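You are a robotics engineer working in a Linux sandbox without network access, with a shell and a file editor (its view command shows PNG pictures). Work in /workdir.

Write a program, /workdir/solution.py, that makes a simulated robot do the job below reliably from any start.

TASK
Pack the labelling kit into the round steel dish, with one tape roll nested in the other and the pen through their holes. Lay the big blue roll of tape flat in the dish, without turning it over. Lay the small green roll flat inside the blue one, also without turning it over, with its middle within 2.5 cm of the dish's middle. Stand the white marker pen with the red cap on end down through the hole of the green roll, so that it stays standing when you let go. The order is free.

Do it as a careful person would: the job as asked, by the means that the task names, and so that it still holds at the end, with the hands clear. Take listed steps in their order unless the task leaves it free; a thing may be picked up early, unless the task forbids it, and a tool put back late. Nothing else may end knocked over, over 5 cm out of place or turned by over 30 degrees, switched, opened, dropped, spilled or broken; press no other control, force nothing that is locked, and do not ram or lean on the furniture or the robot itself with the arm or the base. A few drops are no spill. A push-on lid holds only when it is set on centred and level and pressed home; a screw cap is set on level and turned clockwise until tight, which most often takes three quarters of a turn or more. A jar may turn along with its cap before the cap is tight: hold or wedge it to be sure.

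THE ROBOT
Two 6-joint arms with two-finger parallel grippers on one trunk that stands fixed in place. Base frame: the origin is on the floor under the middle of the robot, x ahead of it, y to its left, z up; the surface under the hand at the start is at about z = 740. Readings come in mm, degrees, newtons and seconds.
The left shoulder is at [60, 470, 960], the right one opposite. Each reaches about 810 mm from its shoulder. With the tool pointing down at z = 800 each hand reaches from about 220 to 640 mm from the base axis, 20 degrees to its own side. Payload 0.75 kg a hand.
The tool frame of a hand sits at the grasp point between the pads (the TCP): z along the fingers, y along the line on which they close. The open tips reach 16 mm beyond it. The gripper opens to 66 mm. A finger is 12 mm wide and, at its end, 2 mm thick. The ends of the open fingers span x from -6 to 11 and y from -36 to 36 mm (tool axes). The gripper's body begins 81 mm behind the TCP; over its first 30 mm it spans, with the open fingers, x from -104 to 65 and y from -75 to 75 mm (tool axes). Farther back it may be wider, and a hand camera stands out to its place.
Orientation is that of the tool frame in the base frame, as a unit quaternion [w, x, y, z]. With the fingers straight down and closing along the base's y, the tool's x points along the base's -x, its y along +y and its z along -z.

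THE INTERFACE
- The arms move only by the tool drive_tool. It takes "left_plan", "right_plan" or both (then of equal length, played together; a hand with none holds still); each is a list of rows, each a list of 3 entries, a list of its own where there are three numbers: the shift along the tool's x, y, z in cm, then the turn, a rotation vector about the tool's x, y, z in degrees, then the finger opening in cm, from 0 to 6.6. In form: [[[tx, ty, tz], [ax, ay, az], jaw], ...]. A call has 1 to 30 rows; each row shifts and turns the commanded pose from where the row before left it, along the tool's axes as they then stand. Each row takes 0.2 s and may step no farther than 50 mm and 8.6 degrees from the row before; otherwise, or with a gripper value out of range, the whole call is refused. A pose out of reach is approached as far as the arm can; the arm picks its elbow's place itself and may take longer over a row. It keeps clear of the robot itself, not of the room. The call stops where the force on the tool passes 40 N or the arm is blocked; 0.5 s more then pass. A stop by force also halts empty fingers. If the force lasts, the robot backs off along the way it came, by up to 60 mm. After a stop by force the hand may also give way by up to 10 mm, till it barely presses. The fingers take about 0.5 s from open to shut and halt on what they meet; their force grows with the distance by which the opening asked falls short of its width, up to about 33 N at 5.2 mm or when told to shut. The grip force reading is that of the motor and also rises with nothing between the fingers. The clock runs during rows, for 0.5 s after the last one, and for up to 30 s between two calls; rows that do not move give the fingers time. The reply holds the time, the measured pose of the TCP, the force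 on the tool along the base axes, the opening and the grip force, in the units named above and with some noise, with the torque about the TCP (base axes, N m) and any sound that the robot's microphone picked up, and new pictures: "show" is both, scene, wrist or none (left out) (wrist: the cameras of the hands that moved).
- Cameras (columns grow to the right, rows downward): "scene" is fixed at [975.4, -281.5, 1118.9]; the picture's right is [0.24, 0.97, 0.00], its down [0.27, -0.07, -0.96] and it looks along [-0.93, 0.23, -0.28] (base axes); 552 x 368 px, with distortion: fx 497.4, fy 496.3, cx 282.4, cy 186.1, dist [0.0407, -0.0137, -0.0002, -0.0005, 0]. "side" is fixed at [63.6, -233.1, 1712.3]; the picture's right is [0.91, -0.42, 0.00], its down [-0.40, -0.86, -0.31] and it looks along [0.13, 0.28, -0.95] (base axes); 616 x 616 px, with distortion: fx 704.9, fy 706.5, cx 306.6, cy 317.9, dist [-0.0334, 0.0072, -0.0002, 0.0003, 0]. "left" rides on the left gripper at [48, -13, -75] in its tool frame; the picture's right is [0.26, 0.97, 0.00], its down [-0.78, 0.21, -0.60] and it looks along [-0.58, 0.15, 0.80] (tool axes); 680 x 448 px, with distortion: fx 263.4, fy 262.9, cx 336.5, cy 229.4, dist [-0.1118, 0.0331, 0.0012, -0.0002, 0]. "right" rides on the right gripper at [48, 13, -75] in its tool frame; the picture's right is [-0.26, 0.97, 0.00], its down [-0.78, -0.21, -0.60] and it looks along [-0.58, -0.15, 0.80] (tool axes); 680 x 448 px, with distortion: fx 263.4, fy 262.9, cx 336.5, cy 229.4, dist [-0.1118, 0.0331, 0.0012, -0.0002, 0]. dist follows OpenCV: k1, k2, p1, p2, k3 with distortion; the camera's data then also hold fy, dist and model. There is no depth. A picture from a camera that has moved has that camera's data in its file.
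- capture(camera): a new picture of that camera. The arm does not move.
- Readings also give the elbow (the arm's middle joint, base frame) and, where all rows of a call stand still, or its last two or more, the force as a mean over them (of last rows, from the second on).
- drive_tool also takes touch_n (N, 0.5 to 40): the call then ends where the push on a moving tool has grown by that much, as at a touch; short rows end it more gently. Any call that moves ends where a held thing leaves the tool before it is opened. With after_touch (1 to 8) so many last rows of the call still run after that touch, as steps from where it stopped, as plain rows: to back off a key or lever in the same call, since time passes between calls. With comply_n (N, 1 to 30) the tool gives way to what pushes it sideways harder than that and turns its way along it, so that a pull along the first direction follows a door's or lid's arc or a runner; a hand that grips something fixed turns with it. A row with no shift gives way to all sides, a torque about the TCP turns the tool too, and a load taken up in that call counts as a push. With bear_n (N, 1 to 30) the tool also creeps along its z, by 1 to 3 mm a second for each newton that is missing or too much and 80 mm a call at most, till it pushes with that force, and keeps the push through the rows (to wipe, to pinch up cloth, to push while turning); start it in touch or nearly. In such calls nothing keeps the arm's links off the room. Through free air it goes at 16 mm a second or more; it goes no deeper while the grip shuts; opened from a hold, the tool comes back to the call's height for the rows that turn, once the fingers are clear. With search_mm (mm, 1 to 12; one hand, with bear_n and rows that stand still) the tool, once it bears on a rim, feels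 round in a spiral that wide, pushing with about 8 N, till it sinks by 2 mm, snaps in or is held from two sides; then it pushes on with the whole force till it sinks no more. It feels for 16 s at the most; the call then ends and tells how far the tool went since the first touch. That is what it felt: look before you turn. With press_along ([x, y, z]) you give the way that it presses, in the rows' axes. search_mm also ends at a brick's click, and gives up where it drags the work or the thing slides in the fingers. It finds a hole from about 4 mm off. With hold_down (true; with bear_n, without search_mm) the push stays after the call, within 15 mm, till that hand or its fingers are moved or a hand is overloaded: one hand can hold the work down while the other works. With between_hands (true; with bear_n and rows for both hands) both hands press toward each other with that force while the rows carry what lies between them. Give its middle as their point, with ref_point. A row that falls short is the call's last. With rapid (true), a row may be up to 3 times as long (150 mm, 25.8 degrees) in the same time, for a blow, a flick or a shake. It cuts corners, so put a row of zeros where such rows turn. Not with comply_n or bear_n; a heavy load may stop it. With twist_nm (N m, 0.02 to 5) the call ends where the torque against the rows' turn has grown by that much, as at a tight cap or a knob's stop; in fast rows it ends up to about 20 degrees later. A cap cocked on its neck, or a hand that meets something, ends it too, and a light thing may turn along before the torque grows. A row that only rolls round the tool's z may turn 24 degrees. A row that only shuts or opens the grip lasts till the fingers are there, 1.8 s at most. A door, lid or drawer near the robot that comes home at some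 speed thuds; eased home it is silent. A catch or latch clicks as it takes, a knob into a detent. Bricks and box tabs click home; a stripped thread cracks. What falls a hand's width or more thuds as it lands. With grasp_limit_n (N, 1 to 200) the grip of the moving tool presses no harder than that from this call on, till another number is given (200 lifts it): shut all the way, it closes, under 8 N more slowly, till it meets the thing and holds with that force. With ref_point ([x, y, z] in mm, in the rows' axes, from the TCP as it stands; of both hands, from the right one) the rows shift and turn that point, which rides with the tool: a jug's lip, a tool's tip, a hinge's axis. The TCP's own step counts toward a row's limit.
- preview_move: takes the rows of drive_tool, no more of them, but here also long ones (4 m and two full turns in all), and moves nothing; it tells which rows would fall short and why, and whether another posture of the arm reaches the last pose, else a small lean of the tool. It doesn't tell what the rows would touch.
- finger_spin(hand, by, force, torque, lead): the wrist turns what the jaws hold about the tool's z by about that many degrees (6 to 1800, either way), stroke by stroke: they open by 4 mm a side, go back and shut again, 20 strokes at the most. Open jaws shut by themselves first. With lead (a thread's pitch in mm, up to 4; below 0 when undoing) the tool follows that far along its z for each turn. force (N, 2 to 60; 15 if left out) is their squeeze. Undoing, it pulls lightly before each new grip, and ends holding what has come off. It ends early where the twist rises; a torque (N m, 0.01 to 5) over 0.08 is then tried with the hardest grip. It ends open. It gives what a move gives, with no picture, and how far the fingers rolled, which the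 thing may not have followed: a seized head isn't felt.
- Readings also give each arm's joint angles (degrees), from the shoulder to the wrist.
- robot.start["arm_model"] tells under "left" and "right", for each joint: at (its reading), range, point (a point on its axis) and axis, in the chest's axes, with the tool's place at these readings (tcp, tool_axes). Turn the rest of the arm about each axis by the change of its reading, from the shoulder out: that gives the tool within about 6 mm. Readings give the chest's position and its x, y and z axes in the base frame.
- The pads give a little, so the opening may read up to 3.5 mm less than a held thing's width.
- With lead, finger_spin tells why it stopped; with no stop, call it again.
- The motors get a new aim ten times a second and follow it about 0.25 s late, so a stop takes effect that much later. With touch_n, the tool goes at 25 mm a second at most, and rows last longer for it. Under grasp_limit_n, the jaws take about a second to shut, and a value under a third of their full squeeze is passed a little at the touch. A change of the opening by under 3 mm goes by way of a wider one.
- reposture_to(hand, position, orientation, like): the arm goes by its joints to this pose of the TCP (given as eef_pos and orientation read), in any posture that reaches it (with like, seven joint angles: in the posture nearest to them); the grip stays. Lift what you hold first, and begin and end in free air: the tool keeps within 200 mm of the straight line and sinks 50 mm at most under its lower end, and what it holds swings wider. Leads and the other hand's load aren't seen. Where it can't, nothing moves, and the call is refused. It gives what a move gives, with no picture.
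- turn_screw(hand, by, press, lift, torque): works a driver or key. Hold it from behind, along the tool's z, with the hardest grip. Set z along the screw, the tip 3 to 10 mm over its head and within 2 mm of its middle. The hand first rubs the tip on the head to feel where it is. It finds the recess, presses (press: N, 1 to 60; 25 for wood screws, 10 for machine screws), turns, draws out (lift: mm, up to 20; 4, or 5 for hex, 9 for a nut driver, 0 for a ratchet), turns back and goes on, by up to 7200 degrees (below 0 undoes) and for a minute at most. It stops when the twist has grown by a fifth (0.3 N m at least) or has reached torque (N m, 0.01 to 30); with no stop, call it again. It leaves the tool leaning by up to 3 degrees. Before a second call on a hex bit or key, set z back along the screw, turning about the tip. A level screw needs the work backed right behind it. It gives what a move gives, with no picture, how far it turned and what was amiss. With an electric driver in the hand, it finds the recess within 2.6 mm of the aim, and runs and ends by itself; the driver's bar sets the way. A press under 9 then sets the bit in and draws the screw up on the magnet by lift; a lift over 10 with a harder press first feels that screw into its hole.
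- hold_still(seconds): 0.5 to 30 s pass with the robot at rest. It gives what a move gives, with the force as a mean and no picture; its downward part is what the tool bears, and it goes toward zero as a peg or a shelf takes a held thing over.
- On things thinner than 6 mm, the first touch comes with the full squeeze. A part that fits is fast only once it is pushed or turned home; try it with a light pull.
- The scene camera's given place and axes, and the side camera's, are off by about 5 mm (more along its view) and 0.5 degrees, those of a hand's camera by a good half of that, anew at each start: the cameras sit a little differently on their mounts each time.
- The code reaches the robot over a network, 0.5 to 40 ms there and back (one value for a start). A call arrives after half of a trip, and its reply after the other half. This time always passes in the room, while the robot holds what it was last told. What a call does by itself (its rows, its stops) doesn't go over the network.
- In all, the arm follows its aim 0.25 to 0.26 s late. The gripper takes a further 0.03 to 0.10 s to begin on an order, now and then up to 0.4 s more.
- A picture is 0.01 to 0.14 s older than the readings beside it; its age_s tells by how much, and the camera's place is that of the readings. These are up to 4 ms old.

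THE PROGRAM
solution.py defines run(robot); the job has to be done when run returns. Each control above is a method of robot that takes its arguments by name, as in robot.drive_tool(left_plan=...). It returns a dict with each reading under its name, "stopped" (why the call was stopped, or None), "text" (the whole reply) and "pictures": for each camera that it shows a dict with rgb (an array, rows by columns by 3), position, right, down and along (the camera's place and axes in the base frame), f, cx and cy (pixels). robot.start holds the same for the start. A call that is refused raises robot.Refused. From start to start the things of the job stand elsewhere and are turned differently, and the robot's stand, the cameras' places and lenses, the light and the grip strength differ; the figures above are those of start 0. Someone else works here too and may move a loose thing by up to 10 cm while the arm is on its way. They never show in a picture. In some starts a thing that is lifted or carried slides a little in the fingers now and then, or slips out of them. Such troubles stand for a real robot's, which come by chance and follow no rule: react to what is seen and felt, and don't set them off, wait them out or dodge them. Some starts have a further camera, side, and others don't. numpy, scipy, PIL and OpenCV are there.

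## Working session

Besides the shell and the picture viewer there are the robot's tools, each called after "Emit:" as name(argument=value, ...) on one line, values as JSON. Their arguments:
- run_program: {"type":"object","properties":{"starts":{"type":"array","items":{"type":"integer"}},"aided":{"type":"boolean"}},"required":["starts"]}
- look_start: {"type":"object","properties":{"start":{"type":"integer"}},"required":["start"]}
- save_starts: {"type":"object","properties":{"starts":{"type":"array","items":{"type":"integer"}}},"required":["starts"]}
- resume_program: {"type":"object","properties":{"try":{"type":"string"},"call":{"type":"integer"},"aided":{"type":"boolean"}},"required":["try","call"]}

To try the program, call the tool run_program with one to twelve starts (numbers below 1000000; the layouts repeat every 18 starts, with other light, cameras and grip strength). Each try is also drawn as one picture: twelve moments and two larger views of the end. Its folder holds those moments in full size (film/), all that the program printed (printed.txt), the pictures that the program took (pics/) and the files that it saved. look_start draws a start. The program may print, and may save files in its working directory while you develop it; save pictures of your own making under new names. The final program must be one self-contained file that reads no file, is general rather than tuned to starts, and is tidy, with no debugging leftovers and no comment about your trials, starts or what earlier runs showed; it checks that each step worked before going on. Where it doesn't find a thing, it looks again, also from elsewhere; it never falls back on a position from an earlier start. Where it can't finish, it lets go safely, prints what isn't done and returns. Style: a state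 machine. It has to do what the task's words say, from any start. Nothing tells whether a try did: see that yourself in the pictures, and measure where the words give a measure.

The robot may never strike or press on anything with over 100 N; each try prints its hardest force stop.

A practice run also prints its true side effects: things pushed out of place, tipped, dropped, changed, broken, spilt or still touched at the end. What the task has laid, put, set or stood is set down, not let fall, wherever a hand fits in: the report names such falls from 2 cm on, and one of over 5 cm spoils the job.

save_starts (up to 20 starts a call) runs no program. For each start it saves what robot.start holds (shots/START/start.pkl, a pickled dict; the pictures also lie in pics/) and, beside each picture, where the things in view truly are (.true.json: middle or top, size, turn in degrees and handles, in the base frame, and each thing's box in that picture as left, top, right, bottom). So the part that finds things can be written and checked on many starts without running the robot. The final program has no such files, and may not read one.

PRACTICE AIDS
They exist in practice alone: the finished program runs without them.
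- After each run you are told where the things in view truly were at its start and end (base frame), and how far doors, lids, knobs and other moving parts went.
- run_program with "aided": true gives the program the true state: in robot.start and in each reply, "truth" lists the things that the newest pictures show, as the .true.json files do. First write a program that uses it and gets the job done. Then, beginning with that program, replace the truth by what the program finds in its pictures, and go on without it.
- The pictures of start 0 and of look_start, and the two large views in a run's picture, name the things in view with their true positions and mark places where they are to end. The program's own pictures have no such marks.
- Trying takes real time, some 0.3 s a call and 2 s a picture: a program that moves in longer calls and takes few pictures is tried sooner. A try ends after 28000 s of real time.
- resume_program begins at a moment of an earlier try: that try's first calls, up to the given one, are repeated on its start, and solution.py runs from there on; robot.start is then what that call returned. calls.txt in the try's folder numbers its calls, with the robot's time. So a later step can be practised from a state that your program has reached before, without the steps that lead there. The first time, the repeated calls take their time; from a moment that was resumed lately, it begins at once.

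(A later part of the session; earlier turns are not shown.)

View /workdir/v/ends018.png

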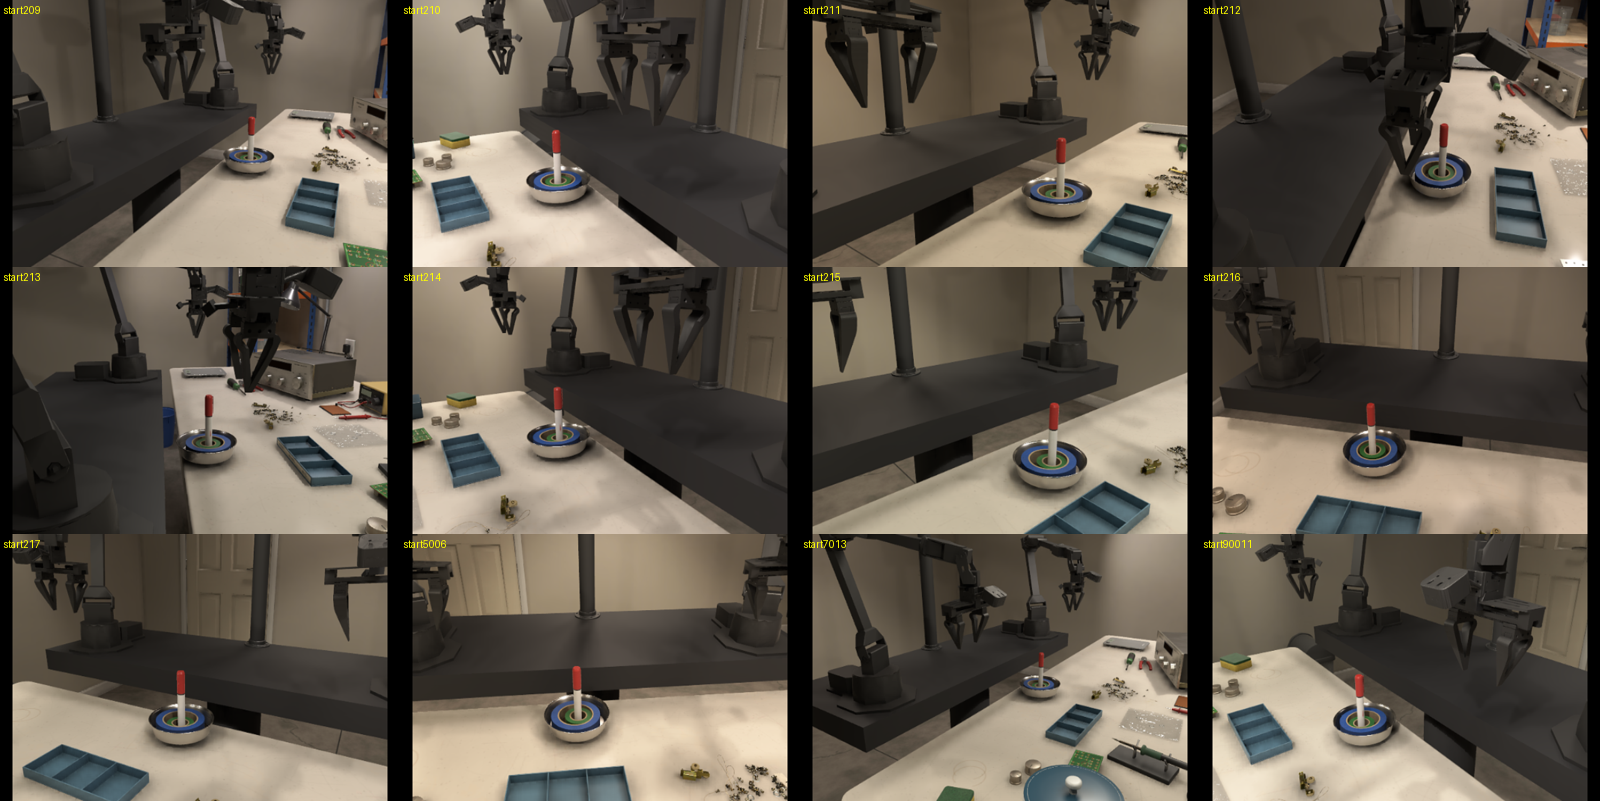

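View /workdir/runs/018_start90011/film.png

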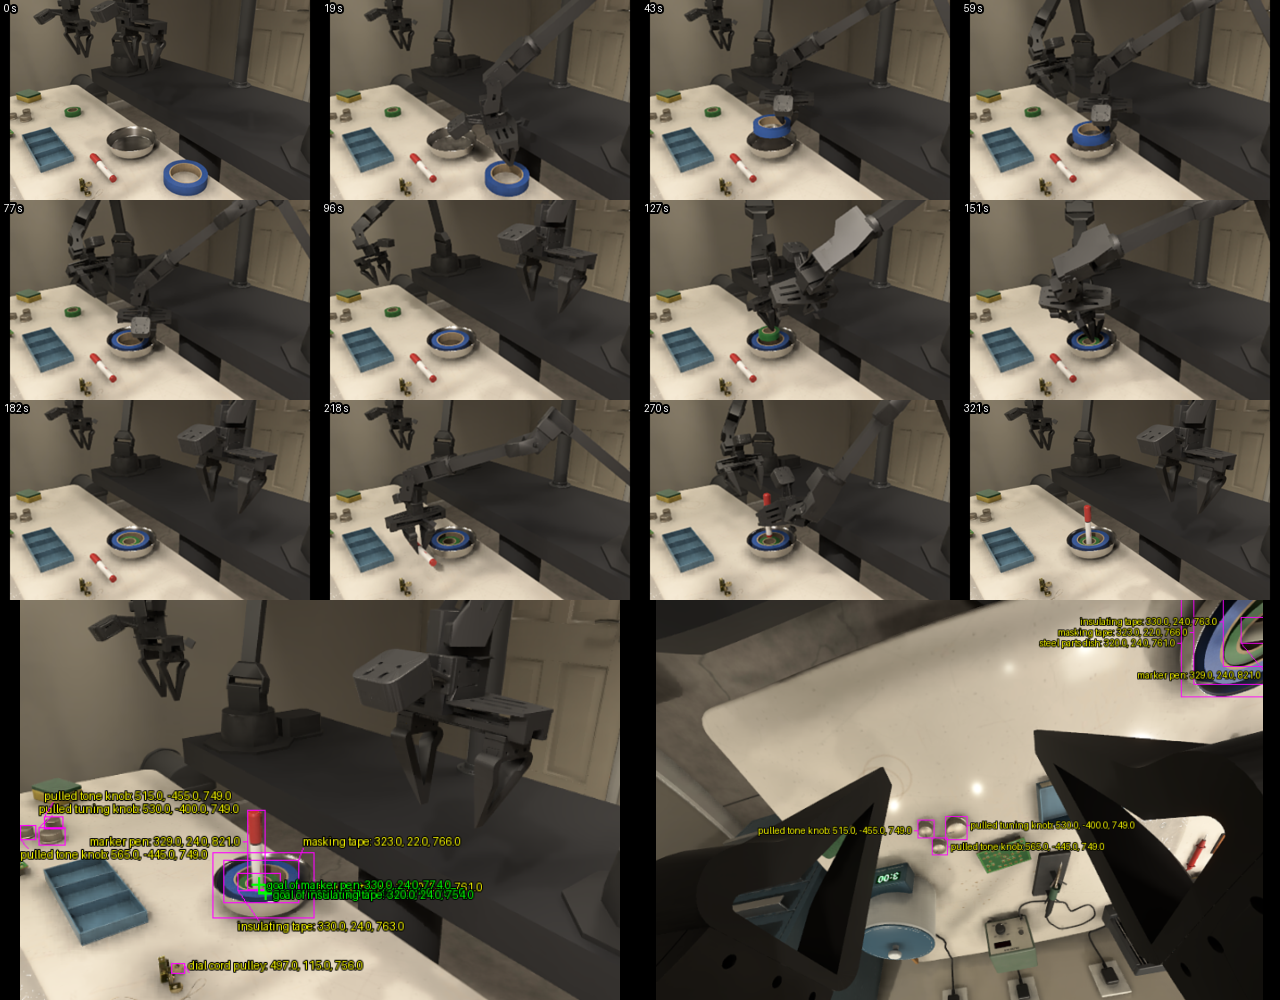

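View /workdir/v/slip90011.png

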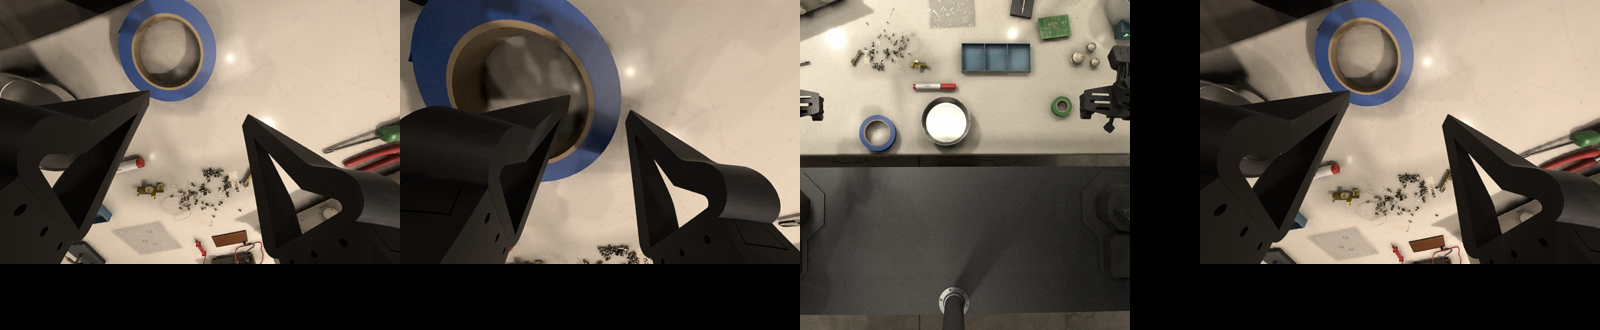

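```bash
cd /workdir; python3 - <<'EOF'
from PIL import Image, ImageDraw
import glob
m=Image.new('RGB',(4*340,3*224))
for i,s in enumerate((210,216,217,7013)):
    for j,n in enumerate((4,7,12)):
        im=Image.open(glob.glob(f'runs/018_start{s}/pics/{n:03d}_left.png')[0]).convert('RGB').resize((340,224)); ImageDraw.Draw(im).text((4,4),f'{s} pic {n}',fill='yellow'); m.paste(im,(340*i,224*j))
m.save('v/twice.png')
EOF
md5sum solution.py; sed -n 1,12p solution.py; tail -4 solution.py
```

```text
358d25323cd91a4f52d2347c4e8fb6f4  solution.py
"""Pack the labelling kit: blue roll into the dish, green roll into the blue one, pen on end in the green one.

A hand picks each thing under its own camera. While it sets the thing down, the camera of the other hand
measures the thing against its target. Lengths are in mm and angles in degrees, in the base frame.
"""
import copy
from collections import Counter, namedtuple
from enum import Enum, auto
from itertools import product, takewhile

import cv2
import numpy as np


def run(robot):
    Job(robot).run()
```

View /workdir/v/twice.png

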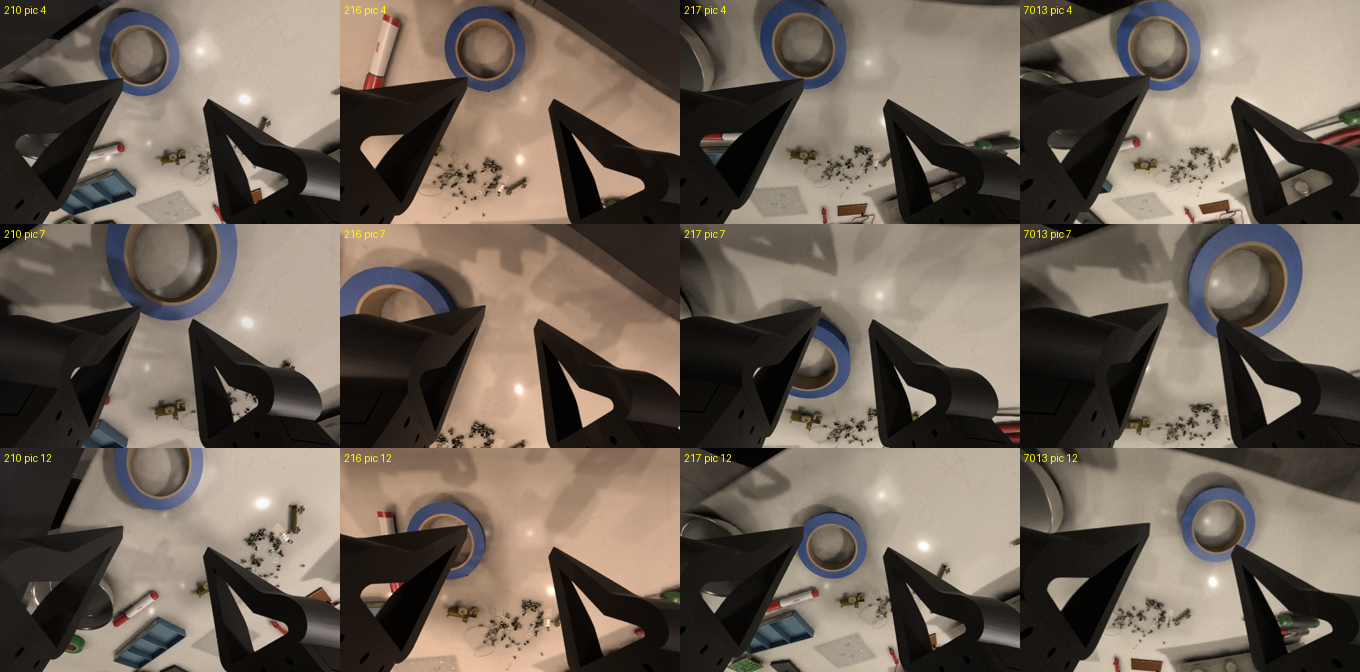

